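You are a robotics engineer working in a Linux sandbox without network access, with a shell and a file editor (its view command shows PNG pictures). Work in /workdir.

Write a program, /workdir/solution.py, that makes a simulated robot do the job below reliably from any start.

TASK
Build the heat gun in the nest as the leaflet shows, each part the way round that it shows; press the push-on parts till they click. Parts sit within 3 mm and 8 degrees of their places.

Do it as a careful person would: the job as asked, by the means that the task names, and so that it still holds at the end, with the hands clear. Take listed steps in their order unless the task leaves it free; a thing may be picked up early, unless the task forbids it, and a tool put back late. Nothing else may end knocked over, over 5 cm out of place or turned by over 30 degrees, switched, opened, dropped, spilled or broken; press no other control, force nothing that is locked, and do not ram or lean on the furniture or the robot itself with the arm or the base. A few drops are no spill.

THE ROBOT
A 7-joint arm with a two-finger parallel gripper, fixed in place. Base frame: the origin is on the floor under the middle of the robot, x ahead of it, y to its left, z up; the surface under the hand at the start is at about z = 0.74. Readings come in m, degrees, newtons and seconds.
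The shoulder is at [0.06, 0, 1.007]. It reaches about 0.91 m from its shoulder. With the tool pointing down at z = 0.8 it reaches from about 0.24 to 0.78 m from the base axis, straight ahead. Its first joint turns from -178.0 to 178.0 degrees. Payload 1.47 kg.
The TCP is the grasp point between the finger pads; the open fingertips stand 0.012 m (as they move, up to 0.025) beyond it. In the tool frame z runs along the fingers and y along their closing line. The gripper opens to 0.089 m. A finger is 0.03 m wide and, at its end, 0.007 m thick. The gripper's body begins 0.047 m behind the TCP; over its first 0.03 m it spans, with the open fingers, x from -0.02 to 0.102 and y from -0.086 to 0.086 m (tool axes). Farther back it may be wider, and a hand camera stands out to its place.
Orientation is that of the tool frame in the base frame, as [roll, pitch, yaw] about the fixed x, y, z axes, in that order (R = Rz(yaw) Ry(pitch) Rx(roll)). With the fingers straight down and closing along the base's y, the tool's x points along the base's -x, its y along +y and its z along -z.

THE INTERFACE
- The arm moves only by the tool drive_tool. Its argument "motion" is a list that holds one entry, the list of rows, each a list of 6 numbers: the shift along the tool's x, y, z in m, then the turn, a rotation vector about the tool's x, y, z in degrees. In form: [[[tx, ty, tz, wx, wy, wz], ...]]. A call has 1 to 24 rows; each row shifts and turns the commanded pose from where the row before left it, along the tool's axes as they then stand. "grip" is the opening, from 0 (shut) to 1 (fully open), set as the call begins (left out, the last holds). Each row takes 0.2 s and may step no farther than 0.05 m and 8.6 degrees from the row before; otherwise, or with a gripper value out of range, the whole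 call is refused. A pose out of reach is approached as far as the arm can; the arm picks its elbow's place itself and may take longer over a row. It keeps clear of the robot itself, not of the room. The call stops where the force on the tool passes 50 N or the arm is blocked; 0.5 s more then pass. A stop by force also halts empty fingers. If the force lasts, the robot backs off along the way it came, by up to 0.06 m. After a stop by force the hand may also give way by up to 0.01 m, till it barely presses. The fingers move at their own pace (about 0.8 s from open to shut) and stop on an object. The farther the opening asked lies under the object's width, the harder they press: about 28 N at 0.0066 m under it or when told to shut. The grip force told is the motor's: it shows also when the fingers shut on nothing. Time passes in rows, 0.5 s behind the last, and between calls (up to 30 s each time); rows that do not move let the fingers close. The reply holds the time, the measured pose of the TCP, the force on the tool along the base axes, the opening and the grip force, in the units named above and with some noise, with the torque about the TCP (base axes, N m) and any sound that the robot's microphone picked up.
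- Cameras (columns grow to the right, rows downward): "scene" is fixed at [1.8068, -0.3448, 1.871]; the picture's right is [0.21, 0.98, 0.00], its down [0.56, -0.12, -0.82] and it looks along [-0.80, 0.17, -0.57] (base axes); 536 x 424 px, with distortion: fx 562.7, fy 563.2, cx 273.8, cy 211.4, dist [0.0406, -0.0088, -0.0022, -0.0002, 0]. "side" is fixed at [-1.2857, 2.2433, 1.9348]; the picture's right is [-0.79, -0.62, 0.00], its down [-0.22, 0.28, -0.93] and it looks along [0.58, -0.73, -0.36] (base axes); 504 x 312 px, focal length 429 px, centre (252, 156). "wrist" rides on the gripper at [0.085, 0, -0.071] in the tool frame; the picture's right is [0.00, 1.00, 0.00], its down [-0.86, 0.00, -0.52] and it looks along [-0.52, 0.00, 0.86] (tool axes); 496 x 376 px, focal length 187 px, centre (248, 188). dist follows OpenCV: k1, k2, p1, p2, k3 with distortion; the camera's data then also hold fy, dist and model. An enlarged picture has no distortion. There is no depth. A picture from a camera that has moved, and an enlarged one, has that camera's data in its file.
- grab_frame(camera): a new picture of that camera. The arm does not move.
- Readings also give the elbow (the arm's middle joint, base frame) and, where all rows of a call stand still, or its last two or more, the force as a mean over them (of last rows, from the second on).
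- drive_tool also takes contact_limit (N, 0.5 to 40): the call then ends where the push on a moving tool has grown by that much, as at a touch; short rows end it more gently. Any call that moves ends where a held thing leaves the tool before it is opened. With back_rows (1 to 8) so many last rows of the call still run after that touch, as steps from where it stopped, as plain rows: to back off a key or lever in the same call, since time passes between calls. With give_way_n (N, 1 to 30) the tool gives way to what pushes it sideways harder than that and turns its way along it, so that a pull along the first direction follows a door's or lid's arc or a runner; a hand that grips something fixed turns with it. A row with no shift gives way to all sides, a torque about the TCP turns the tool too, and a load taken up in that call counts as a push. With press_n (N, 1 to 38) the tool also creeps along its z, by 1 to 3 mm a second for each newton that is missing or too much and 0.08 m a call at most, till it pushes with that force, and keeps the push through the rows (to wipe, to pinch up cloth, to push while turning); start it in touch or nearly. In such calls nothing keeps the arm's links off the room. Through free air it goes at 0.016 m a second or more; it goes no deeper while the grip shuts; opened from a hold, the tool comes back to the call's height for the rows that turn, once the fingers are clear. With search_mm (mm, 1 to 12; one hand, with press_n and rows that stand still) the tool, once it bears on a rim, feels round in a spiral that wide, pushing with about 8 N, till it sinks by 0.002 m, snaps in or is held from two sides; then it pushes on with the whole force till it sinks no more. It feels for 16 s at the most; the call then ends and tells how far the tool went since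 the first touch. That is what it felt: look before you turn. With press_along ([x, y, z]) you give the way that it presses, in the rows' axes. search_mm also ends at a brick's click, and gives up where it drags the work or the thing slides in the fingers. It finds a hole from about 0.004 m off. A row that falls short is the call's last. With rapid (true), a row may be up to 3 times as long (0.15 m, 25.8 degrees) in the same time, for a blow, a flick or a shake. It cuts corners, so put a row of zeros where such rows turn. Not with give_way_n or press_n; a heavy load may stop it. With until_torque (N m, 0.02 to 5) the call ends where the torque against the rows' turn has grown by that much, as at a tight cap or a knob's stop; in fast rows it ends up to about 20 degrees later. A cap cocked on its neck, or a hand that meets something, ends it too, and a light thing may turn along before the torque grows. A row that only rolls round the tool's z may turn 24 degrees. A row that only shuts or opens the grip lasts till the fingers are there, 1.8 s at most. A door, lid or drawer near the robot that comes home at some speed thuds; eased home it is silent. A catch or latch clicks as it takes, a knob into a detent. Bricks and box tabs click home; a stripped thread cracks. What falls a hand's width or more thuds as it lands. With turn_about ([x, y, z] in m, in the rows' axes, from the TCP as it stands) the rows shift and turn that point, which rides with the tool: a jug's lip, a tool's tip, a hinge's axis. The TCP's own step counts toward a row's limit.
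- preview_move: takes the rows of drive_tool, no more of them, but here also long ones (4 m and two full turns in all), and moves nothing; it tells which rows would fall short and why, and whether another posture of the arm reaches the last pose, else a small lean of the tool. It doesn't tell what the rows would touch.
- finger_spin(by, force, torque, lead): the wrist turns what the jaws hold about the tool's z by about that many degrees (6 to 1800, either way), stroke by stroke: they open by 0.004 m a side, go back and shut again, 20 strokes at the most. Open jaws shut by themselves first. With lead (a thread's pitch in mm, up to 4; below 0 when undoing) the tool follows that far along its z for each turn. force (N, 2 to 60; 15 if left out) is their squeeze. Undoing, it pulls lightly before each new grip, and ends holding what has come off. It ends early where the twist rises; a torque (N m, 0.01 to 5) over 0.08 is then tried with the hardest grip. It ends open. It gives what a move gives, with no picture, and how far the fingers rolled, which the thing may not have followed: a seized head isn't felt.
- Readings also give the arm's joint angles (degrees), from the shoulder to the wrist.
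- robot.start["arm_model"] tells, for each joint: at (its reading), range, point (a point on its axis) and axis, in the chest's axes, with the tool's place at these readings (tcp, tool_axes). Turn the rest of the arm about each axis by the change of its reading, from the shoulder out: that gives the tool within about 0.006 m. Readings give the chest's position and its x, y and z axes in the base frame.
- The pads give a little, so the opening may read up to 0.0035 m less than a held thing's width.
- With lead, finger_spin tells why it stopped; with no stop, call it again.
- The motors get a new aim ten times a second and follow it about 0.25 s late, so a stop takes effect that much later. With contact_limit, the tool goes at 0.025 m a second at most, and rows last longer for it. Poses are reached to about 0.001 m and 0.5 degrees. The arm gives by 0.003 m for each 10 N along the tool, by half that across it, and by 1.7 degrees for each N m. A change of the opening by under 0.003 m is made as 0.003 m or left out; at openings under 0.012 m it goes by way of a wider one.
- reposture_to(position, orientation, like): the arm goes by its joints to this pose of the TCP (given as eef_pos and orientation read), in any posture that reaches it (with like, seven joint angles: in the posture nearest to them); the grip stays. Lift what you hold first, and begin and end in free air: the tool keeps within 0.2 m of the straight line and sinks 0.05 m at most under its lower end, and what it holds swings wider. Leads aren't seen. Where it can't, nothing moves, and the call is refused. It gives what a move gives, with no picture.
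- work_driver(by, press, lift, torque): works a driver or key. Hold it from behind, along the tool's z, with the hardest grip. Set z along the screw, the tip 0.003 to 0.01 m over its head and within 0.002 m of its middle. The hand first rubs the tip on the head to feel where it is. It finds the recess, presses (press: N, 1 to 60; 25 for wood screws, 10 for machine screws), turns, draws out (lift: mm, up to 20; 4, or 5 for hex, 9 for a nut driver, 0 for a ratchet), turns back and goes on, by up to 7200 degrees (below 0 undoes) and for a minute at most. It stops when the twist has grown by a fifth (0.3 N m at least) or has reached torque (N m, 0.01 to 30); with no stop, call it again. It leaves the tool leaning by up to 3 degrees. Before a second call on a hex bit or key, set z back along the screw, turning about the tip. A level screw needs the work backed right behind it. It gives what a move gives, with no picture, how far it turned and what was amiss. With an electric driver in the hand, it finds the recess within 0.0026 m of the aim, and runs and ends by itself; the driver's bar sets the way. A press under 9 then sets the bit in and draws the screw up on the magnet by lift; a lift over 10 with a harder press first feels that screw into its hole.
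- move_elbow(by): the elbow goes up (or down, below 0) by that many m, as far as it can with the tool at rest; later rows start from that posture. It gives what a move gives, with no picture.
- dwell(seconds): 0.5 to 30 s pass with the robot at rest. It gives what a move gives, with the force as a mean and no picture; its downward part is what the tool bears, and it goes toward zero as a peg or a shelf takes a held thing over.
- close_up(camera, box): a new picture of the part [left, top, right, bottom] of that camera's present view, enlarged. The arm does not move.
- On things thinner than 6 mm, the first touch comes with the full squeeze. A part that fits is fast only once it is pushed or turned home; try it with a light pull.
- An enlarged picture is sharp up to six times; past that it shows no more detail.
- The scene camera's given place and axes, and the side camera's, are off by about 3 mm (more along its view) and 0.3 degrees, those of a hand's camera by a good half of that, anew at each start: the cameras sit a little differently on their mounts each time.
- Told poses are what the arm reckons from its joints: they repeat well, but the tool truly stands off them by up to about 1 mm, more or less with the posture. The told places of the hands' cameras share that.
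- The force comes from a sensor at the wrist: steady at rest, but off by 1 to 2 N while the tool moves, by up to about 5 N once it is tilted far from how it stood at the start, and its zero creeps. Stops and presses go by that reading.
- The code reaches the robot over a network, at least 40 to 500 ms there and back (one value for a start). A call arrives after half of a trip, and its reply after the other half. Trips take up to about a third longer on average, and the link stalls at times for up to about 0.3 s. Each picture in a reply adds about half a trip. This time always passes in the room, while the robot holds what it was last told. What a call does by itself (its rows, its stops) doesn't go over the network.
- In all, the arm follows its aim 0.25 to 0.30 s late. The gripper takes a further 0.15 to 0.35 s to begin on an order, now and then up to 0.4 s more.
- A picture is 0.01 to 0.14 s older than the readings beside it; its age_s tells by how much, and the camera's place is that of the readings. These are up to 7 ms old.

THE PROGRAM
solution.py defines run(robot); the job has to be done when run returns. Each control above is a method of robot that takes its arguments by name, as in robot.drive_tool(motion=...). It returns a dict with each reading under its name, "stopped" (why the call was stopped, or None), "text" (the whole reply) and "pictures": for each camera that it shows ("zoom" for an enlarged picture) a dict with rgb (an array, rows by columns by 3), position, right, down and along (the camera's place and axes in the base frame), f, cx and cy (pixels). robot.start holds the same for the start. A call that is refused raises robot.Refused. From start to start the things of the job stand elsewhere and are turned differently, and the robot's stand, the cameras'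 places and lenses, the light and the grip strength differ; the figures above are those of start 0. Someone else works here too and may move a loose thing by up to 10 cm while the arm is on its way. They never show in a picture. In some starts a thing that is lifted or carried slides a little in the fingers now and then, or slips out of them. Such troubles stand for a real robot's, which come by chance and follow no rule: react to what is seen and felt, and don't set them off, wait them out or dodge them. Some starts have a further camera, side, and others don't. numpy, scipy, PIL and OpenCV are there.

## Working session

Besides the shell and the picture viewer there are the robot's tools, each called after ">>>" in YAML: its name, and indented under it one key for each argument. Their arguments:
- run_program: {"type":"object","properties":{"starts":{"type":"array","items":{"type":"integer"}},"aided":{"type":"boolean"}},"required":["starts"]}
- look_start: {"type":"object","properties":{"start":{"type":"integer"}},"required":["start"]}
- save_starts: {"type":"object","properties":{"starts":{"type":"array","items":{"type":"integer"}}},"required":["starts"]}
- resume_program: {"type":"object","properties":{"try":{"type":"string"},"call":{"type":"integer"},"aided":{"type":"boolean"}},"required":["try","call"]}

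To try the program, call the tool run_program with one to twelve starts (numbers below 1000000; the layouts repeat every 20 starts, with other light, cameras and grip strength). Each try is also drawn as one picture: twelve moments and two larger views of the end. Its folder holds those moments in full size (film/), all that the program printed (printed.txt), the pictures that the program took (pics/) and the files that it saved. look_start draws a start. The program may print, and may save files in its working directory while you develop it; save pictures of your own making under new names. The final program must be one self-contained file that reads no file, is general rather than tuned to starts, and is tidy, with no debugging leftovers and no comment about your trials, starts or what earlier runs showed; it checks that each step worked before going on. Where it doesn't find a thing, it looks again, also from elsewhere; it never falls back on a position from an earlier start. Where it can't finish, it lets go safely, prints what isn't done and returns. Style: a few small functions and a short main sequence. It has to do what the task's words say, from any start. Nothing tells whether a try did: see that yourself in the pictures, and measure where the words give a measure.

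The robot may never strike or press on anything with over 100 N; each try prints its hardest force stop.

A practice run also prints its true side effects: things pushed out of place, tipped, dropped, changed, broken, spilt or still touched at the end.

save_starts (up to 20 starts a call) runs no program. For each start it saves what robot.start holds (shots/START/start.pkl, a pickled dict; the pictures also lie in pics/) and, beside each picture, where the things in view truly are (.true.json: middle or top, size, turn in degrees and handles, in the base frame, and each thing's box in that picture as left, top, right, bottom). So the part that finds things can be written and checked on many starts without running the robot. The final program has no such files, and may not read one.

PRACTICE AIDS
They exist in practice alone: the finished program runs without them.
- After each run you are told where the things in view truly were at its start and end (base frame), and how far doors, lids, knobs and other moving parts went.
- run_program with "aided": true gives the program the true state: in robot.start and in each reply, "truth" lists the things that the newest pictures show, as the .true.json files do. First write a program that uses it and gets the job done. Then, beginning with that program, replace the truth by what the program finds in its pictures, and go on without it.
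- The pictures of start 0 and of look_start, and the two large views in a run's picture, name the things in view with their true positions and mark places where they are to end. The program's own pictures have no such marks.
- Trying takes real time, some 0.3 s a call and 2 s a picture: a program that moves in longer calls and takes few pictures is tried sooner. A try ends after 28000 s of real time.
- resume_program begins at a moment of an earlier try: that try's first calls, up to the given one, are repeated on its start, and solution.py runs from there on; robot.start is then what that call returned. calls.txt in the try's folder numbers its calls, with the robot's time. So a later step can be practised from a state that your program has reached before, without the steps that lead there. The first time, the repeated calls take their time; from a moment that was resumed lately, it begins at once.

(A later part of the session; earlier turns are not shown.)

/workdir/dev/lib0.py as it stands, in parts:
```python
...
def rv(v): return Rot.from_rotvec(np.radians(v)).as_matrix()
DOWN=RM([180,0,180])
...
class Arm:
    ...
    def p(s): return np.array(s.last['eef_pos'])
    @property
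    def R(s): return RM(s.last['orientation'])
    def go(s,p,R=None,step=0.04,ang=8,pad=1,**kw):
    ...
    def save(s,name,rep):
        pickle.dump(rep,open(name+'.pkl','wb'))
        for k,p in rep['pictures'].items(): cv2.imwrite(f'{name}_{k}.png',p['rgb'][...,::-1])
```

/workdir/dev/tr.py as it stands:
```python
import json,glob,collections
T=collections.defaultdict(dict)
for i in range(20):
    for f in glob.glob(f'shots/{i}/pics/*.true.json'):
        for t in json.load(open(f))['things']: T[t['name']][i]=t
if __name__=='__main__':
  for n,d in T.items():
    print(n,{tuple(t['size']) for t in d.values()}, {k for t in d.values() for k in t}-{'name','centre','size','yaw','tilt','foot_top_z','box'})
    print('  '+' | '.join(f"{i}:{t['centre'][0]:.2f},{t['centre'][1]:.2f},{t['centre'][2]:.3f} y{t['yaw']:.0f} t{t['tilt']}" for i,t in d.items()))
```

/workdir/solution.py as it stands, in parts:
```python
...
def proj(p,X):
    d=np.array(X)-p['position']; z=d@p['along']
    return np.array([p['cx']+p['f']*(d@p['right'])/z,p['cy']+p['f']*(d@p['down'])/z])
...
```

```bash
cd /workdir
cat > dev/e2.py <<'E'
import sys; sys.path.insert(0,'/workdir/dev')
from lib0 import *
def Rz(a): return rv([0,0,a])
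def proj(p,X):
    d=np.array(X)-p['position']; z=d@p['along']
    return np.array([p['cx']+p['f']*(d@p['right'])/z,p['cy']+p['f']*(d@p['down'])/z])
def run(robot):
    a=Arm(robot)
    def show(t): print(t,a.last['time'],a.last['eef_pos'],a.last['orientation'],a.last['joint angles'],a.last['contact_force'],a.last['finger_gap'],a.last['stopped'])
    def d(rows,**k):
        a.last=robot.drive_tool(motion=[rows],**k); show(str(rows[0])+str(len(rows))+str(k))
    show('s')
    for i in range(3): d([[0]*6])
    d([[0,0,0,0,0,20]]*9)
    for i in range(3): d([[0]*6])
    for i in range(4): d([[0.04,0,0,0,0,0]]*3); d([[-0.04,0,0,0,0,0]]*3)
    for i in range(3): d([[0]*6])
    for i in range(5): d([[0.0002,0,0,0,0,0]])
    d([[0.1,0,0,0,0,0]],rapid=True)
    d([[0]*6])
    d([[-0.1,0,0,0,0,0]],rapid=True)
    d([[0]*6])
    print(robot.preview_move(motion=[[[0.5,0,0,0,0,0],[0,0,0,0,0,200]]])['text'])
    a.go([0.4,0.0,0.95],Rz(180)@DOWN); show('go')
    for g in [1,0.75,0.5,0.3,0.15,0]:
        d([[0]*6],grip=g)
        a.save(f'f{g}',robot.grab_frame(camera='wrist'))
    d([[0]*6],grip=1)
    a.last=robot.reposture_to(position=[0.4,-0.3,1.0],orientation=[180,0,90]); show('rep'); print(a.last['text'])
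    d([[0]*6])
    a.last=robot.dwell(seconds=0.5); show('dwell')
E
cp dev/e2.py solution.py
```

```text
(no output)
```

>>> run_program:
  starts: [15]

```text
start 15: the program ran to its end; ended at 53 s after 45 calls; force stops 0; side effects: none; picture: runs/005_start15/film.png
truly, at the start (base frame, m): lower housing half middle [0.37, -0.13, 0.758], turned -93.0 degrees; air grille middle [0.555, -0.334, 0.774], turned 12.0 degrees; vane ring middle [0.563, -0.377, 0.774], turned 9.0 degrees; heater cartridge middle [0.616, -0.305, 0.772], turned 5.0 degrees; fan motor middle [0.343, -0.266, 0.767], turned -7.0 degrees; ceramic cutout middle [0.599, 0.228, 0.754], turned 179.0 degrees; trigger switch middle [0.33, 0.31, 0.754], turned -125.0 degrees; speed board middle [0.475, 0.606, 0.754], turned 124.0 degrees; block capacitor middle [0.27, 0.413, 0.754], turned -151.0 degrees; mains inlet middle [0.377, 0.391, 0.755], turned 164.0 degrees; trigger middle [0.421, 0.518, 0.751], turned -115.0 degrees; fan wheel middle [0.611, 0.082, 0.748], turned 76.0 degrees; upper housing half middle [0.595, 0.421, 0.759], turned 86.0 degrees; heat shield middle [0.542, -0.268, 0.778], turned -79.0 degrees; spot nozzle middle [0.651, -0.136, 0.755], turned 109.0 degrees; grip pad middle [0.435, -0.367, 0.745], turned -111.0 degrees
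truly, at the end (base frame, m): lower housing half middle [0.37, -0.13, 0.758], turned -93.0 degrees; air grille middle [0.555, -0.334, 0.774], turned 12.0 degrees; vane ring middle [0.563, -0.377, 0.774], turned 9.0 degrees; heater cartridge middle [0.616, -0.305, 0.772], turned 5.0 degrees; fan motor middle [0.343, -0.266, 0.767], turned -7.0 degrees; ceramic cutout middle [0.599, 0.228, 0.754], turned 179.0 degrees; trigger switch middle [0.33, 0.31, 0.754], turned -125.0 degrees; speed board middle [0.475, 0.606, 0.754], turned 124.0 degrees; block capacitor middle [0.27, 0.413, 0.754], turned -151.0 degrees; mains inlet middle [0.377, 0.391, 0.755], turned 164.0 degrees; trigger middle [0.421, 0.518, 0.751], turned -115.0 degrees; fan wheel middle [0.611, 0.082, 0.748], turned 76.0 degrees; upper housing half middle [0.595, 0.421, 0.759], turned 86.0 degrees; heat shield middle [0.542, -0.268, 0.778], turned -79.0 degrees; spot nozzle middle [0.651, -0.136, 0.755], turned 109.0 degrees; grip pad middle [0.435, -0.367, 0.745], turned -111.0 degrees
5] [0.4, -0.2, 0.3] 0.0888 None
[-0.1, 0, 0, 0, 0, 0]1{'rapid': True} 33.7 [0.4237, 0.1331, 1.0277] [180.0, -0.1, 0.2] [42.2, -18.9, -19.2, 124.9, -6.4, 73.1, 25.7] [0.3, -0.2, 0.4] 0.0888 None
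[0, 0, 0, 0, 0, 0]1{} 34.6 [0.4242, 0.1329, 1.0274] [179.9, 0.1, 0.1] [42.2, -18.7, -19.3, 124.7, -6.4, 73.2, 25.6] [0.0, 0.0, 0.2] 0.0888 None
would fall short: row 1, 2 (row 1: the arm is stretched; short by 0.21 m and 0.0 degrees; no clear posture reaches the last pose from here)
go 36.6 [0.3991, -0.0001, 0.95] [-179.8, -0.3, -0.3] [31.7, -28.4, -28.8, 143.4, -14.8, 62.4, 13.0] [0.0, 0.0, 0.1] 0.0888 None
[0, 0, 0, 0, 0, 0]1{'grip': 1} 37.5 [0.3992, 0.0002, 0.9501] [-179.8, -0.3, -0.2] [31.7, -28.4, -28.8, 143.4, -14.8, 62.4, 13.1] [0.0, -0.1, 0.2] 0.0888 None
[0, 0, 0, 0, 0, 0]1{'grip': 0.75} 39.1 [0.3992, 0.0002, 0.9501] [-179.8, -0.3, -0.2] [31.7, -28.4, -28.8, 143.4, -14.8, 62.4, 13.1] [0.0, 0.0, 0.2] 0.0669 None
[0, 0, 0, 0, 0, 0]1{'grip': 0.5} 40.8 [0.3992, 0.0002, 0.9501] [-179.8, -0.3, -0.2] [31.7, -28.4, -28.8, 143.4, -14.8, 62.4, 13.1] [0.1, -0.1, 0.3] 0.044 None
[0, 0, 0, 0, 0, 0]1{'grip': 0.3} 42.4 [0.3992, 0.0002, 0.9501] [-179.8, -0.3, -0.2] [31.7, -28.4, -28.8, 143.4, -14.8, 62.4, 13.1] [0.1, -0.1, 0.2] 0.0269 None
[0, 0, 0, 0, 0, 0]1{'grip': 0.15} 44.1 [0.3992, 0.0002, 0.9501] [-179.8, -0.3, -0.2] [31.7, -28.4, -28.8, 143.4, -14.8, 62.4, 13.1] [0.1, -0.1, 0.2] 0.0129 None
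[0, 0, 0, 0, 0, 0]1{'grip': 0} 45.7 [0.3992, 0.0002, 0.9501] [-179.8, -0.3, -0.2] [31.7, -28.4, -28.8, 143.4, -14.8, 62.4, 13.1] [0.1, 0.0, 0.2] 0.0 None
[0, 0, 0, 0, 0, 0]1{'grip': 1} 47.8 [0.3992, 0.0002, 0.9501] [-179.8, -0.3, -0.2] [31.7, -28.4, -28.8, 143.4, -14.8, 62.4, 13.1] [0.0, -0.1, 0.1] 0.0888 None
rep 50.6 [0.3998, -0.3004, 0.9997] [179.9, 0.0, 90.2] [70.6, -78.1, -61.4, 109.7, -67.7, 111.7, -82.5] [0.3, -0.1, 0.5] 0.0888 None
time: 50.6
eef_pos: [0.3998, -0.3004, 0.9997]
orientation: [179.9, 0.0, 90.2]
contact_force: [0.3, -0.1, 0.5]
torque: [0.02, 0.04, 0.01]
finger_gap: 0.0888
grasp_force: 0.1
joint angles: [70.6, -78.1, -61.4, 109.7, -67.7, 111.7, -82.5]
elbow: [0.01, -0.2811, 1.0919]
chest position: [0.0001, -0.0, 1.0069]
chest axes: [[1.0, 0.0, 0.0], [0.0, 1.0, 0.0], [0.0, 0.0, 1.0]]
[0, 0, 0, 0, 0, 0]1{} 51.5 [0.3998, -0.3001, 1.0001] [179.9, 0.2, 90.2] [70.6, -78.0, -61.4, 109.8, -67.7, 111.7, -82.4] [0.1, 0.0, 0.3] 0.0888 None
dwell 52.6 [0.3998, -0.3001, 1.0001] [179.9, 0.2, 90.1] [70.6, -78.0, -61.4, 109.8, -67.7, 111.7, -82.4] [0.2, 0.0, 0.4] 0.0888 None
```

```bash
cd /workdir; head -28 runs/005_start15/printed.txt; python3 -c "
import cv2,numpy as np
ims=[cv2.imread(f'runs/005_start15/f{g}_wrist.png') for g in [1,0.75,0.5,0.3,0.15,0]]
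cv2.imwrite('v/a.png',np.vstack([np.hstack(ims[:3]),np.hstack(ims[3:])]))"
```

```text
s 0.0 [0.4229, 0.1329, 1.0275] [-180.0, 0.0, 179.9] [70.0, -25.1, -41.8, 124.5, -17.0, 75.4, -144.6] [0.0, 0.0, 0.0] 0.0888 None
[0, 0, 0, 0, 0, 0]1{} 0.9 [0.4228, 0.133, 1.0275] [-180.0, 0.0, -180.0] [70.0, -25.1, -41.8, 124.5, -17.0, 75.4, -144.6] [0.0, -0.1, -0.1] 0.0888 None
[0, 0, 0, 0, 0, 0]1{} 1.8 [0.4228, 0.133, 1.0275] [-180.0, 0.0, -180.0] [70.0, -25.1, -41.8, 124.5, -17.0, 75.4, -144.6] [0.0, 0.0, 0.0] 0.0888 None
[0, 0, 0, 0, 0, 0]1{} 2.7 [0.4228, 0.133, 1.0275] [-180.0, 0.0, -180.0] [70.0, -25.1, -41.8, 124.5, -17.0, 75.4, -144.6] [0.0, -0.1, 0.0] 0.0888 None
[0, 0, 0, 0, 0, 20]9{} 5.2 [0.4231, 0.1333, 1.0267] [179.9, 0.1, -0.1] [38.1, -18.4, -15.6, 124.9, -5.1, 73.0, 24.9] [0.1, -0.1, 0.4] 0.0888 None
[0, 0, 0, 0, 0, 0]1{} 6.1 [0.4232, 0.1333, 1.0271] [179.9, 0.1, 0.1] [38.2, -18.4, -15.7, 124.9, -5.1, 73.0, 24.6] [0.0, 0.0, 0.5] 0.0888 None
[0, 0, 0, 0, 0, 0]1{} 7.0 [0.4232, 0.1333, 1.0271] [179.9, 0.1, 0.1] [38.2, -18.4, -15.7, 124.9, -5.1, 73.0, 24.6] [0.2, 0.0, 0.3] 0.0888 None
[0, 0, 0, 0, 0, 0]1{} 7.9 [0.4232, 0.1333, 1.0271] [179.9, 0.1, 0.2] [38.2, -18.4, -15.7, 124.9, -5.1, 73.0, 24.6] [0.1, 0.0, 0.4] 0.0888 None
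[0.04, 0, 0, 0, 0, 0]3{} 9.3 [0.5434, 0.1324, 1.027] [179.9, 0.2, 0.1] [34.9, 4.8, -20.5, 101.6, 1.7, 74.1, 13.9] [0.3, 0.1, -0.1] 0.0888 None
[-0.04, 0, 0, 0, 0, 0]3{} 10.8 [0.4232, 0.1328, 1.0277] [179.9, 0.0, 0.2] [40.4, -18.7, -17.6, 124.9, -5.9, 73.1, 25.2] [0.2, -0.3, 0.4] 0.0888 None
[0.04, 0, 0, 0, 0, 0]3{} 12.2 [0.5432, 0.1327, 1.0274] [179.9, 0.2, 0.1] [37.1, 4.9, -22.7, 101.6, 1.9, 74.1, 13.8] [0.0, -0.1, 0.4] 0.0888 None
[-0.04, 0, 0, 0, 0, 0]3{} 13.7 [0.4225, 0.133, 1.0275] [179.9, 0.0, 0.2] [38.9, -18.7, -16.3, 125.1, -5.5, 73.0, 24.9] [0.1, 0.0, 0.2] 0.0888 None
[0.04, 0, 0, 0, 0, 0]3{} 15.8 [0.5427, 0.1327, 1.0277] [179.9, 0.1, 0.2] [35.7, 4.6, -21.2, 101.8, 1.7, 74.0, 13.9] [0.0, 0.0, 0.3] 0.0888 None
[-0.04, 0, 0, 0, 0, 0]3{} 17.9 [0.4228, 0.1315, 1.028] [180.0, 0.1, 0.1] [40.7, -18.8, -18.1, 124.9, -6.0, 73.2, 25.2] [0.2, -0.2, 0.2] 0.0888 None
[0.04, 0, 0, 0, 0, 0]3{} 20.0 [0.543, 0.1334, 1.0276] [179.9, 0.1, 0.2] [37.5, 4.8, -23.1, 101.7, 1.9, 74.0, 13.9] [0.0, -0.5, 0.4] 0.0888 None
[-0.04, 0, 0, 0, 0, 0]3{} 22.1 [0.4228, 0.1333, 1.0276] [179.9, 0.1, 0.1] [39.4, -18.6, -16.7, 124.9, -5.5, 73.1, 25.0] [0.2, -0.4, 0.3] 0.0888 None
[0, 0, 0, 0, 0, 0]1{} 23.0 [0.4229, 0.1333, 1.0275] [179.9, 0.1, 0.2] [39.4, -18.5, -16.7, 124.9, -5.5, 73.1, 25.0] [0.1, -0.3, 0.4] 0.0888 None
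[0, 0, 0, 0, 0, 0]1{} 23.9 [0.4229, 0.1334, 1.0275] [179.9, 0.1, 0.2] [39.4, -18.6, -16.7, 124.9, -5.5, 73.1, 25.0] [0.1, -0.4, 0.4] 0.0888 None
[0, 0, 0, 0, 0, 0]1{} 24.8 [0.4229, 0.1333, 1.0275] [179.9, 0.1, 0.1] [39.4, -18.6, -16.7, 124.9, -5.5, 73.1, 25.0] [0.1, -0.5, 0.3] 0.0888 None
[0.0002, 0, 0, 0, 0, 0]1{} 25.7 [0.4229, 0.1334, 1.0275] [179.9, 0.1, 0.2] [39.4, -18.6, -16.7, 124.9, -5.5, 73.1, 25.0] [0.1, -0.4, 0.4] 0.0888 None
[0.0002, 0, 0, 0, 0, 0]1{} 26.6 [0.4229, 0.1334, 1.0275] [179.9, 0.1, 0.2] [39.4, -18.6, -16.7, 124.9, -5.5, 73.1, 25.0] [0.1, -0.4, 0.3] 0.0888 None
[0.0002, 0, 0, 0, 0, 0]1{} 27.5 [0.4244, 0.1325, 1.0275] [179.9, 0.1, 0.1] [39.3, -18.4, -16.8, 124.7, -5.5, 73.1, 24.8] [0.1, -0.4, 0.3] 0.0888 None
[0.0002, 0, 0, 0, 0, 0]1{} 28.4 [0.4243, 0.1326, 1.0275] [179.9, 0.1, 0.2] [39.3, -18.4, -16.8, 124.8, -5.5, 73.1, 24.8] [0.1, -0.5, 0.3] 0.0888 None
[0.0002, 0, 0, 0, 0, 0]1{} 29.3 [0.4243, 0.1326, 1.0275] [179.9, 0.1, 0.2] [39.3, -18.4, -16.8, 124.8, -5.5, 73.1, 24.8] [0.0, -0.4, 0.3] 0.0888 None
[0.1, 0, 0, 0, 0, 0]1{'rapid': True} 31.0 [0.5234, 0.1332, 1.0287] [179.9, 0.1, 0.2] [37.2, 0.8, -21.3, 105.9, 0.3, 73.5, 15.7] [0.3, -0.1, 0.4] 0.0888 None
[0, 0, 0, 0, 0, 0]1{} 32.7 [0.5238, 0.1322, 1.0277] [179.9, 0.1, 0.1] [37.1, 0.8, -21.4, 106.0, 0.3, 73.3, 15.5] [0.4, -0.2, 0.3] 0.0888 None
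[-0.1, 0, 0, 0, 0, 0]1{'rapid': True} 33.7 [0.4237, 0.1331, 1.0277] [180.0, -0.1, 0.2] [42.2, -18.9, -19.2, 124.9, -6.4, 73.1, 25.7] [0.3, -0.2, 0.4] 0.0888 None
[0, 0, 0, 0, 0, 0]1{} 34.6 [0.4242, 0.1329, 1.0274] [179.9, 0.1, 0.1] [42.2, -18.7, -19.3, 124.7, -6.4, 73.2, 25.6] [0.0, 0.0, 0.2] 0.0888 None
```

View /workdir/v/a.png

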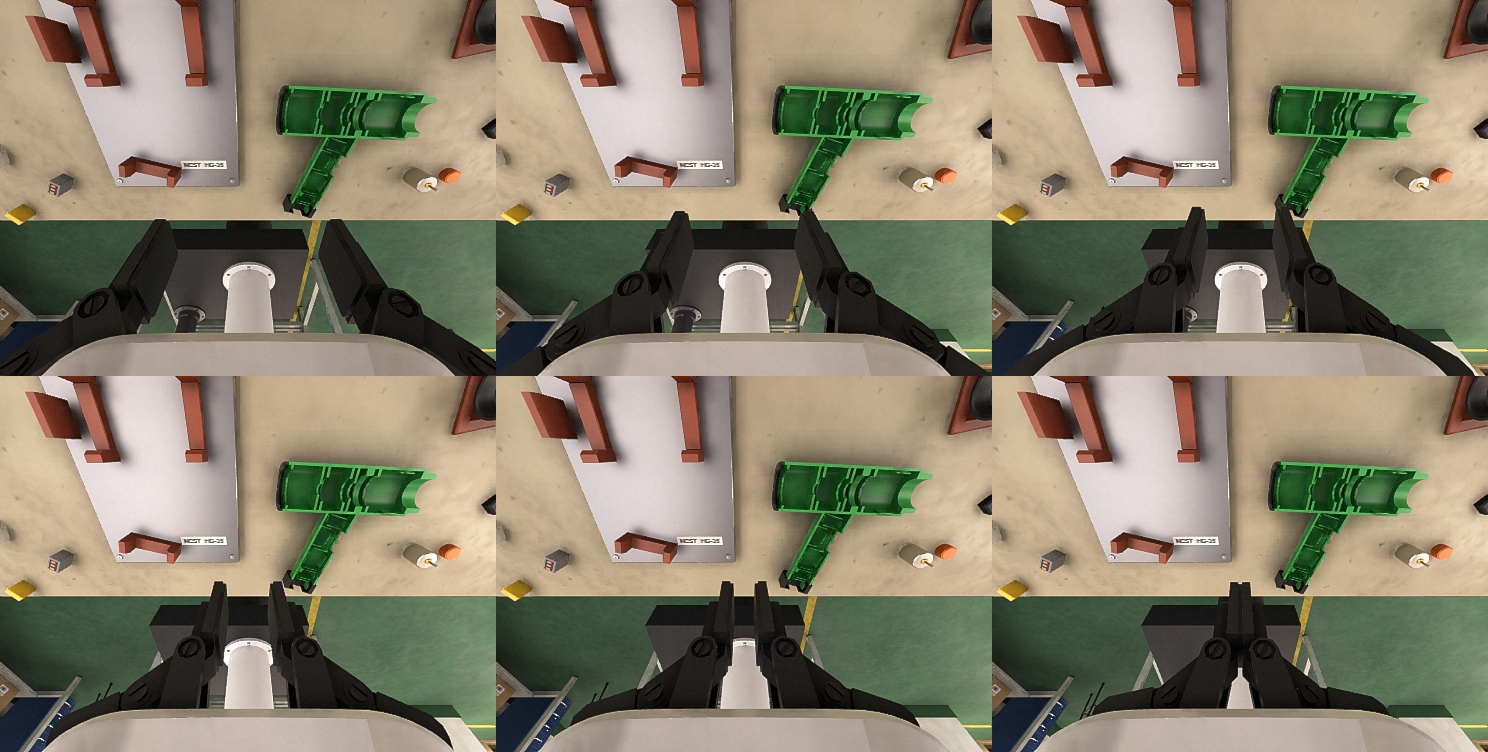

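```bash
cd /workdir; cat > dev/lib1.py <<'E'
import numpy as np, cv2, pickle, time, os, sys
from scipy.spatial.transform import Rotation as Rot
np.set_printoptions(precision=4,suppress=True,linewidth=160)
def frame(p=(0,0,0),turn=(0,0,0)):
    T=np.eye(4); T[:3,:3]=Rot.from_rotvec(turn,degrees=True).as_matrix(); T[:3,3]=p; return T
def RZ(a): return frame(turn=(0,0,a))
def RY(a): return frame(turn=(0,a,0))
def RX(a): return frame(turn=(a,0,0))
inv=np.linalg.inv
def rotvec(T): return Rot.from_matrix(T[:3,:3]).as_rotvec(degrees=True)
def wrap(a): return (a+180)%360-180
def app(T,P): return np.asarray(P,float)@T[:3,:3].T+T[:3,3]
DOWN=RX(180)
CAM=np.array([0.085,0,-0.0718])
def polar(T):
    x,y,z=T[:3,3]; az=np.degrees(np.arctan2(y,x-0.06))
    L=RZ(-az)@T@DOWN; ax=np.cross([0,0,1],L[:3,2]); s=np.linalg.norm(ax)
    sw=ax/max(s,1e-9)*np.degrees(np.arctan2(s,L[2,2]))
    Q=frame(turn=-sw)@L
    return np.array([np.hypot(x-0.06,y),az,z,sw[0],sw[1],np.degrees(np.arctan2(Q[1,0],Q[0,0]))])
def unpolar(q):
    return frame((0.06,0,0))@RZ(q[1])@frame((q[0],0,q[2]),(q[3],q[4],0))@RZ(q[5])@DOWN
def proj(p,X):
    d=np.array(X)-p['position']; z=d@p['along']
    return np.stack([p['cx']+p['f']*(d@p['right'])/z,p['cy']+p['f']*(d@p['down'])/z],-1)
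class Arm:
    def __init__(s,robot):
        s.r=robot; s.last=robot.start; s.cmd=s.T
    @property
    def T(s):
        T=frame(s.last['eef_pos']); T[:3,:3]=Rot.from_euler('xyz',s.last['orientation'],degrees=True).as_matrix(); return T
    def run(s,poses,**kw):
        for i in range(0,len(poses),24):
            rows=[]
            for T in poses[i:i+24]:
                D=inv(s.cmd)@T; rows.append([*map(float,D[:3,3]),*map(float,rotvec(D))]); s.cmd=T
            s.last=s.r.drive_tool(motion=[rows],**kw)
            if s.last['stopped']:
                s.cmd=s.T; break
        return s.last
    def seg(s,A,B,step=0.04,ang=8):
        D=inv(A)@B; w=rotvec(D)
        n=max(1,int(np.ceil(max(np.linalg.norm(D[:3,3])/step,np.linalg.norm(w)/ang))))
        return [A@frame(D[:3,3]*k/n,w*k/n) for k in range(1,n+1)]
    def line(s,T,step=0.04,pad=0,**kw): return s.run(s.seg(s.cmd,T,step)+[T]*pad,**kw)
    def go(s,T,pad=1,**kw):
        a,b=polar(s.cmd),polar(T)
        if abs(a[5])>150:
            j=s.last['joint angles'][6]
            if a[5]*j>0: a[5]-=360*np.sign(a[5])
        d=np.abs(b-a); n=int(max(1,np.linalg.norm([d[0],np.radians(d[1])*max(a[0],b[0]),d[2]])/0.045,(d[1]+d[5]+np.hypot(d[3],d[4]))/8.3))+1
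        return s.run([unpolar(a+(b-a)*k/n) for k in range(1,n+1)]+[T]*pad,**kw)
    def camT(s):
        C=np.eye(4); C[:3,:3]=np.array([[0,1,0],[-0.8563,0,-0.5165],[-0.5165,0,0.8563]]).T; C[:3,3]=CAM
        return s.T@C
    def zoom(s,X,size):
        q=app(inv(s.camT()),X); u,v=248+187.3*q[0]/q[2],188+187.3*q[1]/q[2]
        h=min(188,max(31.4,187.3*size/2*np.linalg.norm(q)/q[2]**2)); w=h*496/376
        u=np.clip(u,w,496-w); v=np.clip(v,h,376-h)
        p=s.r.close_up(camera='wrist',box=[float(u-w),float(v-h),float(u+w),float(v+h)])['pictures']['zoom']
        p['tool']=s.T
        return p
    def show(s,t=''):
        l=s.last; print(t,l['time'],l['eef_pos'],l['orientation'],'F',l['contact_force'],'M',l['torque'],'gap',l['finger_gap'],l['grasp_force'],l['stopped'] or '',l.get('sound',''),l.get('sounds',''))
def view(X,heading,off,dist,lean=0):
    """tool pose: camera at dist from X, off degrees from the nadir, on the side `heading`"""
    c=frame(X)@RZ(heading)@RY(off)@frame((0,0,dist))
    T=frame(c[:3,3])@RZ(heading)@RY(lean)@DOWN
    return T@frame(-CAM)
def reach(T):
    z=T[:3,2]; w=T[:3,3]-0.247*z-[0.06,0,1.007]; a=w@z; b=np.linalg.norm(w-a*z)
    return np.hypot(a,b-0.076)
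def save(name,p):
    pickle.dump(p,open(name+'.pkl','wb'))
E
cat > dev/e3.py <<'E'
import sys; sys.path.insert(0,'/workdir/dev')
from lib1 import *
import tr,os
def run(robot):
    a=Arm(robot)
    os.chdir('/workdir'); import importlib; importlib.reload(tr); os.makedirs('/workdir/ph15',exist_ok=True); os.chdir('/workdir/ph15')
    items={n:(np.array(d[15]['centre']),max(d[15]['size'])) for n,d in tr.T.items() if 15 in d}
    items['knob']=(np.array([0.365,-0.293,0.747]),0.03)
    items['nest']=(np.array([0.44,0.08,0.76]),0.24)
    for n,(X,sz) in sorted(items.items(),key=lambda k:k[1][0][1]):
        az=np.degrees(np.arctan2(X[1],X[0]-0.06)); k=0
        big=sz>0.1
        for h,off in [(-135,42),(-45,42),(0,0),(45,42),(135,42)]:
            d=(0.27 if big else 0.16) if off==0 else (0.27 if big else 0.215)
            T=view(X,az+h,off,d)
            if reach(T)>0.64 or polar(T)[0]<0.2 or (T[0,3]>0.64 and -0.25<T[1,3]<0.3 and abs(h)<90): print('skip',n,h); continue
            if polar(T)[0]>0 and a.cmd[2,3]<0.9 and k==0: a.line(frame((0,0,0.05))@a.cmd)
            a.go(T); a.show(n)
            print('   err',(a.T-T)[:3,3]*1000,rotvec(inv(T)@a.T))
            save(f'{n.replace(" ","_")}_{k}',a.zoom(X,sz*1.3)); k+=1
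E
cp dev/e3.py solution.py
```

```text
(no output)
```

>>> run_program:
  starts: [15]

```text
start 15: the program crashed; ended at 0 s after 0 calls; force stops 0; side effects: none; picture: runs/006_start15/film.png
truly, at the start (base frame, m): lower housing half middle [0.37, -0.13, 0.758], turned -93.0 degrees; air grille middle [0.555, -0.334, 0.774], turned 12.0 degrees; vane ring middle [0.563, -0.377, 0.774], turned 9.0 degrees; heater cartridge middle [0.616, -0.305, 0.772], turned 5.0 degrees; fan motor middle [0.343, -0.266, 0.767], turned -7.0 degrees; ceramic cutout middle [0.599, 0.228, 0.754], turned 179.0 degrees; trigger switch middle [0.33, 0.31, 0.754], turned -125.0 degrees; speed board middle [0.475, 0.606, 0.754], turned 124.0 degrees; block capacitor middle [0.27, 0.413, 0.754], turned -151.0 degrees; mains inlet middle [0.377, 0.391, 0.755], turned 164.0 degrees; trigger middle [0.421, 0.518, 0.751], turned -115.0 degrees; fan wheel middle [0.611, 0.082, 0.748], turned 76.0 degrees; upper housing half middle [0.595, 0.421, 0.759], turned 86.0 degrees; heat shield middle [0.542, -0.268, 0.778], turned -79.0 degrees; spot nozzle middle [0.651, -0.136, 0.755], turned 109.0 degrees; grip pad middle [0.435, -0.367, 0.745], turned -111.0 degrees
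truly, at the end (base frame, m): lower housing half middle [0.37, -0.13, 0.758], turned -93.0 degrees; air grille middle [0.555, -0.334, 0.774], turned 12.0 degrees; vane ring middle [0.563, -0.377, 0.774], turned 9.0 degrees; heater cartridge middle [0.616, -0.305, 0.772], turned 5.0 degrees; fan motor middle [0.343, -0.266, 0.767], turned -7.0 degrees; ceramic cutout middle [0.599, 0.228, 0.754], turned 179.0 degrees; trigger switch middle [0.33, 0.31, 0.754], turned -125.0 degrees; speed board middle [0.475, 0.606, 0.754], turned 124.0 degrees; block capacitor middle [0.27, 0.413, 0.754], turned -151.0 degrees; mains inlet middle [0.377, 0.391, 0.755], turned 164.0 degrees; trigger middle [0.421, 0.518, 0.751], turned -115.0 degrees; fan wheel middle [0.611, 0.082, 0.748], turned 76.0 degrees; upper housing half middle [0.595, 0.421, 0.759], turned 86.0 degrees; heat shield middle [0.542, -0.268, 0.778], turned -79.0 degrees; spot nozzle middle [0.651, -0.136, 0.755], turned 109.0 degrees; grip pad middle [0.435, -0.367, 0.745], turned -111.0 degrees
Traceback (most recent call last):
  File "solution.py", line 18, in run
    a.go(T); a.show(n)
    ~~~~^^^
  File "/workdir/dev/lib1.py", line 52, in go
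    return s.run([unpolar(a+(b-a)*k/n) for k in range(1,n+1)]+[T]*pad,**kw)
           ~~~~~^^^^^^^^^^^^^^^^^^^^^^^^^^^^^^^^^^^^^^^^^^^^^^^^^^^^^^^^^^^
  File "/workdir/dev/lib1.py", line 37, in run
    s.last=s.r.drive_tool(motion=[rows],**kw)
           ~~~~~~~~~~~~~~^^^^^^^^^^^^^^^^^^^^
FileNotFoundError: [Errno 2] No such file or directory: '.link/new'
```

```bash
cd /workdir; sed -i "s#glob.glob(f'shots#glob.glob(f'/workdir/shots#" dev/tr.py; sed -i "/os.chdir/d; s#save(f'{n#save(f'/workdir/ph15/{n#" dev/e3.py; mkdir -p ph15; cp dev/e3.py solution.py
```

```text
(no output)
```

>>> run_program:
  starts: [15]

```text
start 15: the program ran to its end; ended at 366 s after 192 calls; force stops 0; side effects: none; picture: runs/007_start15/film.png
truly, at the start (base frame, m): lower housing half middle [0.37, -0.13, 0.758], turned -93.0 degrees; air grille middle [0.555, -0.334, 0.774], turned 12.0 degrees; vane ring middle [0.563, -0.377, 0.774], turned 9.0 degrees; heater cartridge middle [0.616, -0.305, 0.772], turned 5.0 degrees; fan motor middle [0.343, -0.266, 0.767], turned -7.0 degrees; ceramic cutout middle [0.599, 0.228, 0.754], turned 179.0 degrees; trigger switch middle [0.33, 0.31, 0.754], turned -125.0 degrees; speed board middle [0.475, 0.606, 0.754], turned 124.0 degrees; block capacitor middle [0.27, 0.413, 0.754], turned -151.0 degrees; mains inlet middle [0.377, 0.391, 0.755], turned 164.0 degrees; trigger middle [0.421, 0.518, 0.751], turned -115.0 degrees; fan wheel middle [0.611, 0.082, 0.748], turned 76.0 degrees; upper housing half middle [0.595, 0.421, 0.759], turned 86.0 degrees; heat shield middle [0.542, -0.268, 0.778], turned -79.0 degrees; spot nozzle middle [0.651, -0.136, 0.755], turned 109.0 degrees; grip pad middle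 [0.435, -0.367, 0.745], turned -111.0 degrees
truly, at the end (base frame, m): lower housing half middle [0.37, -0.13, 0.758], turned -93.0 degrees; air grille middle [0.555, -0.334, 0.774], turned 12.0 degrees; vane ring middle [0.563, -0.377, 0.774], turned 9.0 degrees; heater cartridge middle [0.616, -0.305, 0.772], turned 5.0 degrees; trigger switch middle [0.33, 0.31, 0.754], turned -125.0 degrees; speed board middle [0.475, 0.606, 0.754], turned 124.0 degrees; block capacitor middle [0.27, 0.413, 0.754], turned -151.0 degrees; mains inlet middle [0.377, 0.391, 0.755], turned 164.0 degrees; trigger middle [0.421, 0.518, 0.751], turned -115.0 degrees; upper housing half middle [0.595, 0.421, 0.759], turned 86.0 degrees; heat shield middle [0.542, -0.268, 0.778], turned -79.0 degrees; spot nozzle middle [0.651, -0.136, 0.755], turned 109.0 degrees
0.0888 0.1   
   err [5.326  2.2677 4.8   ] [0.098  0.3006 0.7476]
block capacitor 302.9 [0.2587, 0.4708, 0.8466] [-179.8, 0.2, 107.6] F [0.0, -0.2, 0.2] M [0.04, 0.01, -0.02] gap 0.0888 0.0   
   err [6.9364 1.8331 4.6239] [ 0.2008 -0.1992  0.4482]
block capacitor 306.2 [0.2205, 0.397, 0.8468] [-180.0, 0.1, -162.6] F [0.0, 0.1, 0.3] M [0.0, 0.02, -0.01] gap 0.0888 0.0   
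   err [6.4669 2.2364 4.8239] [ 0.0006 -0.1     0.6478]
upper housing half 316.4 [0.59, 0.3239, 0.8932] [179.8, -0.1, -97.7] F [-0.1, -0.1, 0.5] M [0.03, -0.01, 0.0] gap 0.0888 0.0   
   err [ 6.3275 -2.1077  5.3509] [-0.2008  0.0984  0.8999]
skip upper housing half -45
upper housing half 320.9 [0.5338, 0.3673, 0.9633] [179.9, 0.0, 37.4] F [0.0, -0.2, 0.6] M [0.05, 0.0, -0.01] gap 0.0888 0.1   
   err [ 5.598  -1.1356  6.1   ] [-0.1    -0.0007  0.7998]
skip upper housing half 45
upper housing half 325.4 [0.5071, 0.4315, 0.8932] [-180.0, -0.1, 172.6] F [0.2, -0.1, 0.3] M [0.02, 0.03, 0.0] gap 0.0888 0.0   
   err [ 7.0923 -0.8275  5.3509] [-0.0005  0.1     0.5998]
trigger 335.0 [0.4384, 0.4587, 0.8445] [-179.9, 0.0, -80.7] F [0.4, -0.1, 0.4] M [0.02, 0.07, -0.01] gap 0.0888 0.0   
   err [ 7.0501 -1.354   5.5239] [0.1    0.0007 0.8269]
trigger 338.3 [0.4875, 0.5269, 0.8448] [179.9, 0.2, 9.7] F [0.0, -0.1, 0.5] M [0.01, 0.0, -0.02] gap 0.0888 0.2   
   err [ 8.554  -1.4499  5.8239] [-0.0993 -0.2004  0.4268]
trigger 340.8 [0.3794, 0.4478, 0.8445] [-179.7, 0.1, 54.6] F [0.3, -0.2, 0.4] M [0.03, 0.05, 0.0] gap 0.0888 0.1   
   err [ 6.9996 -0.4642  5.3   ] [ 0.3005 -0.0986  0.5272]
trigger 343.2 [0.4197, 0.5754, 0.8442] [-179.9, 0.3, 99.3] F [0.0, -0.3, 0.3] M [0.03, 0.0, 0.0] gap 0.0888 0.1   
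   err [ 9.0499 -0.546   5.2239] [ 0.1022 -0.2993  0.8272]
trigger 346.5 [0.3711, 0.5083, 0.8452] [179.9, -0.1, -170.7] F [0.0, -0.2, 0.0] M [0.03, 0.0, -0.01] gap 0.0888 0.0   
   err [8.046  0.6499 6.2239] [-0.1007  0.0993  0.827 ]
speed board 356.0 [0.4946, 0.5471, 0.8483] [180.0, -0.2, -80.2] F [0.0, -0.3, 0.3] M [0.05, 0.0, -0.01] gap 0.0888 0.1   
   err [ 8.7762 -1.0406  6.3239] [-0.0014  0.2     0.7959]
skip speed board -45
speed board 360.6 [0.4361, 0.5359, 0.8488] [-179.9, 0.0, 54.6] F [0.1, -0.1, 0.4] M [0.02, 0.03, -0.01] gap 0.0888 0.0   
   err [9.1272 0.0312 6.6   ] [0.1    0.0009 0.9959]
skip speed board 45
speed board 365.3 [0.4272, 0.5949, 0.8489] [-179.9, 0.1, -170.3] F [-0.3, 0.0, 0.3] M [0.0, -0.04, -0.02] gap 0.0888 0.1   
   err [10.0594 -0.2762  6.9239] [ 0.1008 -0.0992  0.896 ]
```

```bash
cd /workdir; grep err runs/007_start15/printed.txt | head -40; cat > dev/sheet.py <<'E'
import sys,glob,pickle,cv2,numpy as np
def sheet(names,out='v/a.png',d='ph15',crop=None,sc=1):
    rows=[]
    for n in names:
        ims=[pickle.load(open(f,'rb'))['rgb'][::-1,::-1,::-1] for f in sorted(glob.glob(f'{d}/{n}_*.pkl'))]
        ims=[i[:,60:436] for i in ims]
        ims+=[ims[0]*0]*(5-len(ims)); rows.append(np.hstack(ims))
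    cv2.imwrite(out,np.vstack(rows))
if __name__=='__main__': sheet(sys.argv[2:],sys.argv[1])
E
python3 dev/sheet.py v/a.png ceramic_cutout trigger_switch speed_board mains_inlet;python3 dev/sheet.py v/b.png trigger block_capacitor fan_wheel fan_motor; python3 dev/sheet.py v/c.png air_grille vane_ring heater_cartridge heat_shield; python3 dev/sheet.py v/d.png spot_nozzle grip_pad knob
```

```text
   err [ 0.2688 -0.357   2.1239] [0.     0.     0.0483]
   err [ 0.757  -0.2312  1.2239] [-0.2003 -0.1997 -0.152 ]
   err [ 0.5162 -0.1784  1.6   ] [-0.1001  0.3     0.0486]
   err [0.7312 0.357  1.4239] [ 0.0001 -0.2     0.0483]
   err [ 0.743  -0.0688  2.3239] [ 0.     -0.1     0.0483]
   err [ 0.7597 -0.4654  2.7239] [0.0999 0.1001 0.1176]
   err [ 0.7654 -0.8403  2.6239] [-0.1005 -0.2998 -0.1825]
   err [ 0.2486 -0.3526  2.9   ] [ 0.1    -0.0001 -0.0823]
   err [ 0.5403 -0.0346  2.8239] [ 0.1002 -0.1999  0.1179]
   err [0.5346 0.0403 2.6239] [-0.1    -0.1     0.0176]
   err [ 0.9834 -0.1779  1.4239] [-0.     -0.1    -0.0094]
   err [1.1779 0.0834 1.0239] [-0.1002 -0.0998 -0.2095]
   err [1.0604 0.057  0.9   ] [ 0.1     0.2    -0.0096]
   err [0.9166 0.2779 0.9239] [-0.0002 -0.1    -0.2094]
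   err [0.9221 0.3166 1.6239] [-0.2     0.0007 -0.4094]
   err [1.1422 0.274  3.1509] [ 0.1999 -0.1003 -0.1473]
   err [1.0236 0.2193 2.8   ] [ 0.1997 -0.1006 -0.3473]
   err [0.974  0.4578 3.2509] [0.0999 0.2    0.0524]
   err [ 0.8512 -0.319   2.1239] [-0.2    -0.0001  0.0496]
   err [0.919  0.1512 2.7239] [-0.1001  0.2     0.0498]
   err [0.8978 0.1139 2.4   ] [ 0.0001  0.2    -0.0504]
   err [ 1.0488 -0.281   2.1239] [ 0.0001  0.2    -0.0504]
   err [0.681  0.4488 2.9239] [-0.2     0.0001 -0.0504]
   err [1.304  0.051  2.2239] [-0.1     0.1     0.0253]
   err [ 1.049  -0.696   1.8239] [-0.0997 -0.1003  0.3251]
   err [1.2888 0.1942 1.9   ] [-0.1   -0.2    0.025]
   err [ 1.396  -0.551   2.5239] [ 0.3001 -0.0997  0.1255]
   err [ 1.051  -0.404   1.8239] [-0.0998 -0.1002  0.2251]
   err [1.4349 0.3218 3.4239] [-0.1    -0.2    -0.0266]
   err [ 1.2782 -0.1651  4.1239] [-0.1999 -0.1001  0.0734]
   err [1.6355 0.785  3.1   ] [-0.0002  0.1     0.1736]
   err [ 1.3651 -0.0218  3.0239] [-0.0999 -0.1001  0.0735]
   err [1.5218 0.2651 4.2239] [-0.1997 -0.1007  0.3734]
   err [ 1.5965 -0.6718  4.8239] [-0.1001  0.0999  0.1409]
   err [ 2.035  -0.8619  4.    ] [-0.2003  0.0994  0.341 ]
   err [ 2.4282 -0.5965  5.0239] [ 0.     -0.1     0.0408]
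   err [ 0.8427 -0.378   3.9509] [ 0.0004 -0.2     0.249 ]
   err [ 1.378  -0.5573  3.5509] [-0.2    -0.0006  0.349 ]
   err [2.0865 0.0282 3.9   ] [-0.2     0.0999  0.0492]
   err [ 2.2573 -0.422   3.4509] [0.2   0.001 0.549]
Traceback (most recent call last):
  File "/workdir/dev/sheet.py", line 9, in <module>
    if __name__=='__main__': sheet(sys.argv[2:],sys.argv[1])
                             ~~~~~^^^^^^^^^^^^^^^^^^^^^^^^^^
  File "/workdir/dev/sheet.py", line 8, in sheet
    cv2.imwrite(out,np.vstack(rows))
                    ~~~~~~~~~^^^^^^
    return _nx.concatenate(arrs, 0, dtype=dtype, casting=casting)
           ~~~~~~~~~~~~~~~^^^^^^^^^^^^^^^^^^^^^^^^^^^^^^^^^^^^^^^
ValueError: all the input array dimensions except for the concatenation axis must match exactly, but along dimension 1, the array at index 0 has size 3760 and the array at index 1 has size 1880
```

View /workdir/v/a.png

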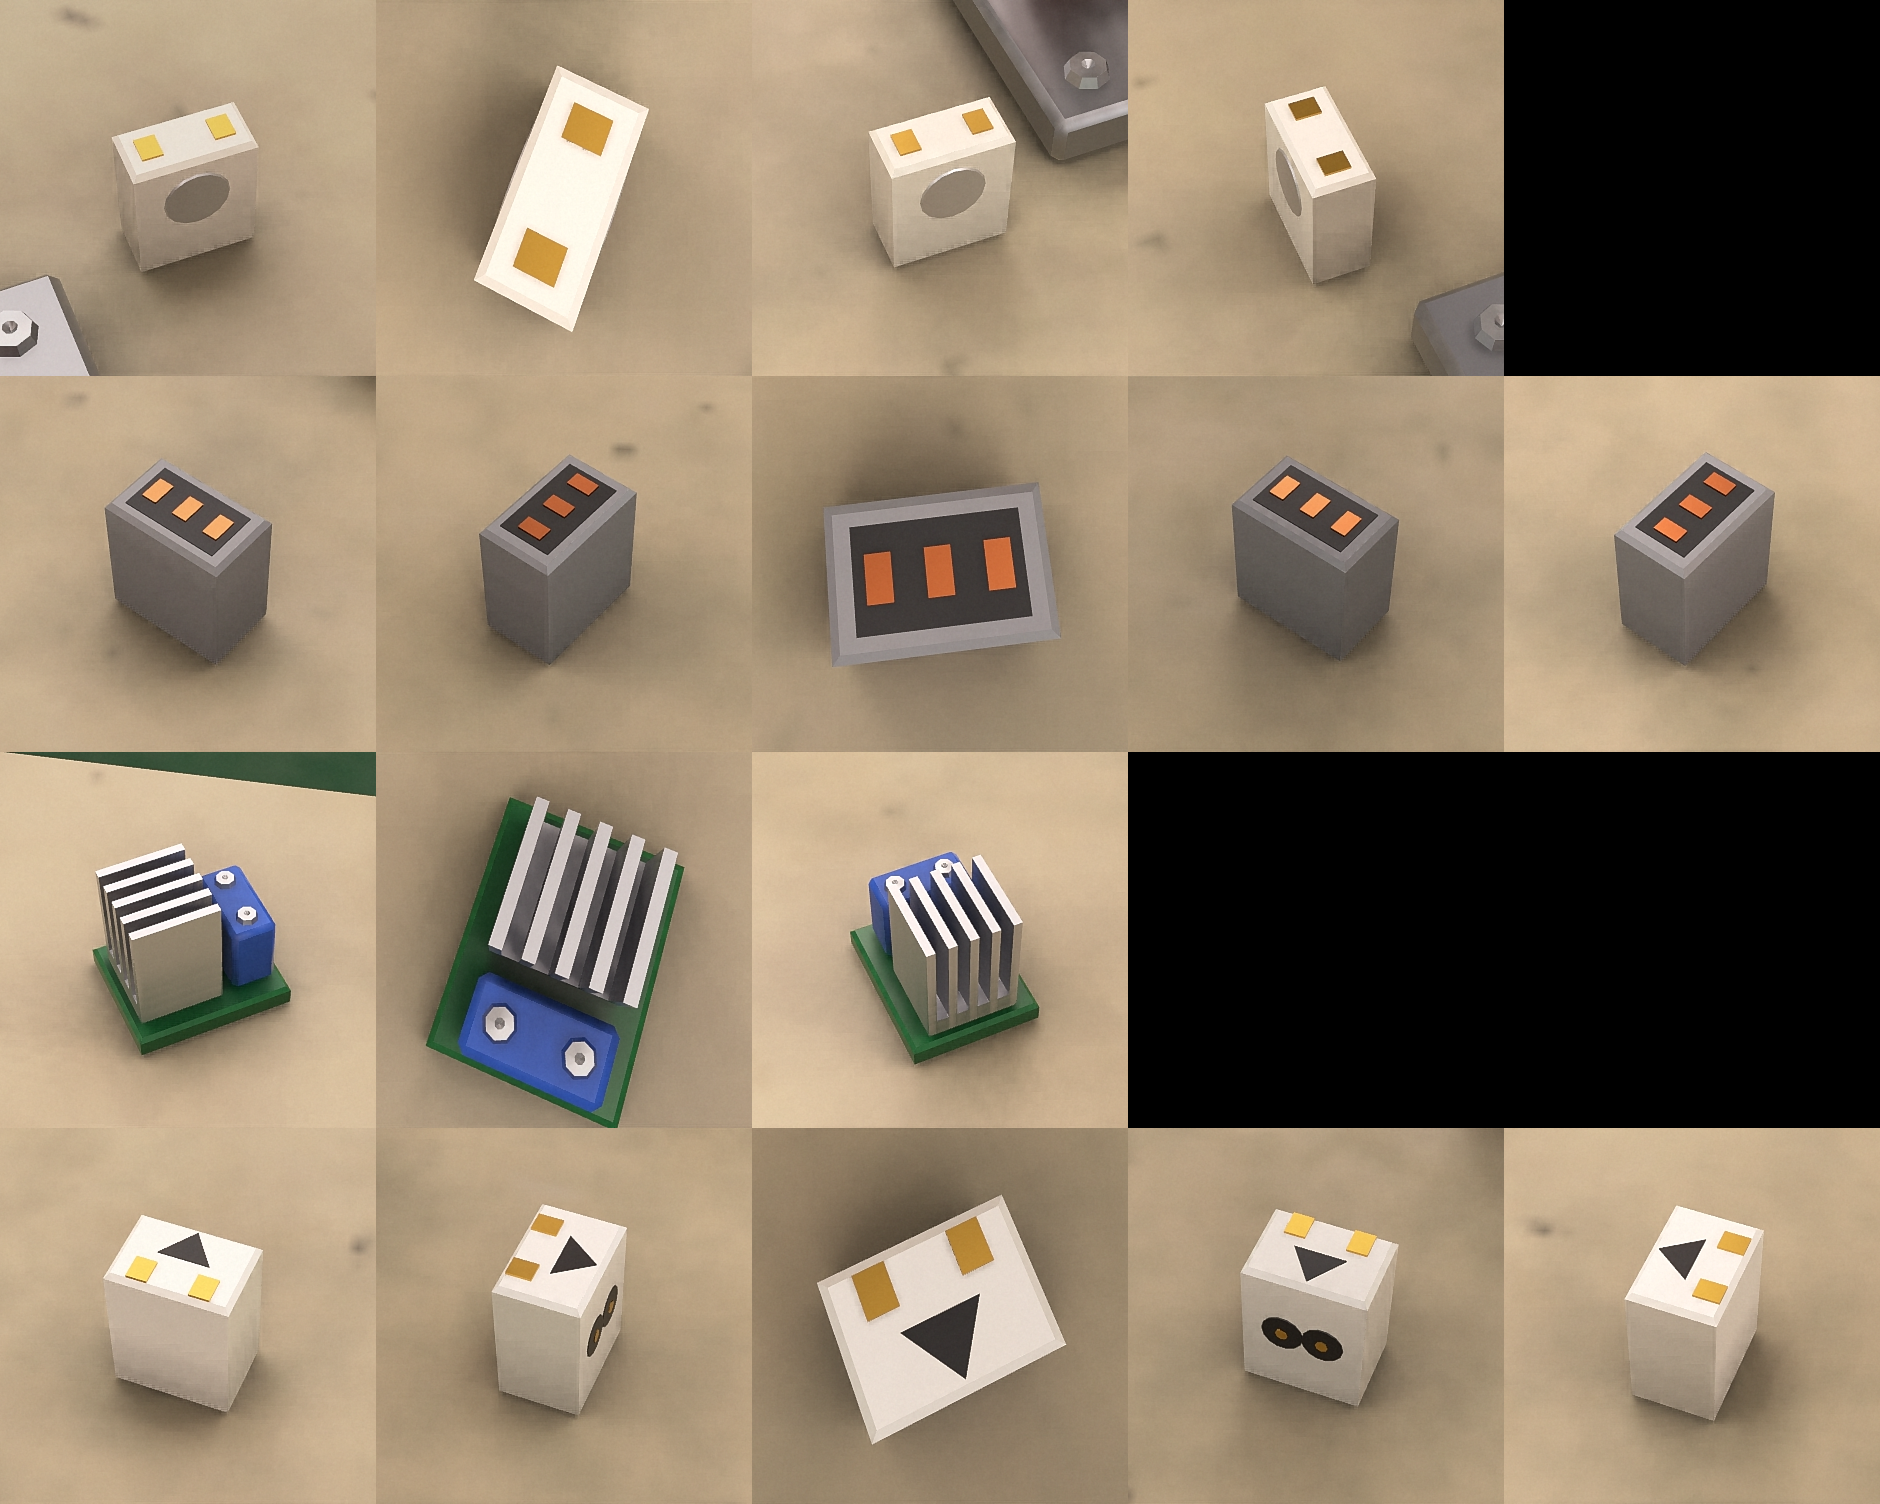

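```bash
cd /workdir; sed -i 's#{n}_\*.pkl#{n}_?.pkl#' dev/sheet.py; python3 dev/sheet.py v/b.png trigger block_capacitor fan_wheel fan_motor
```

```text
(no output)
```

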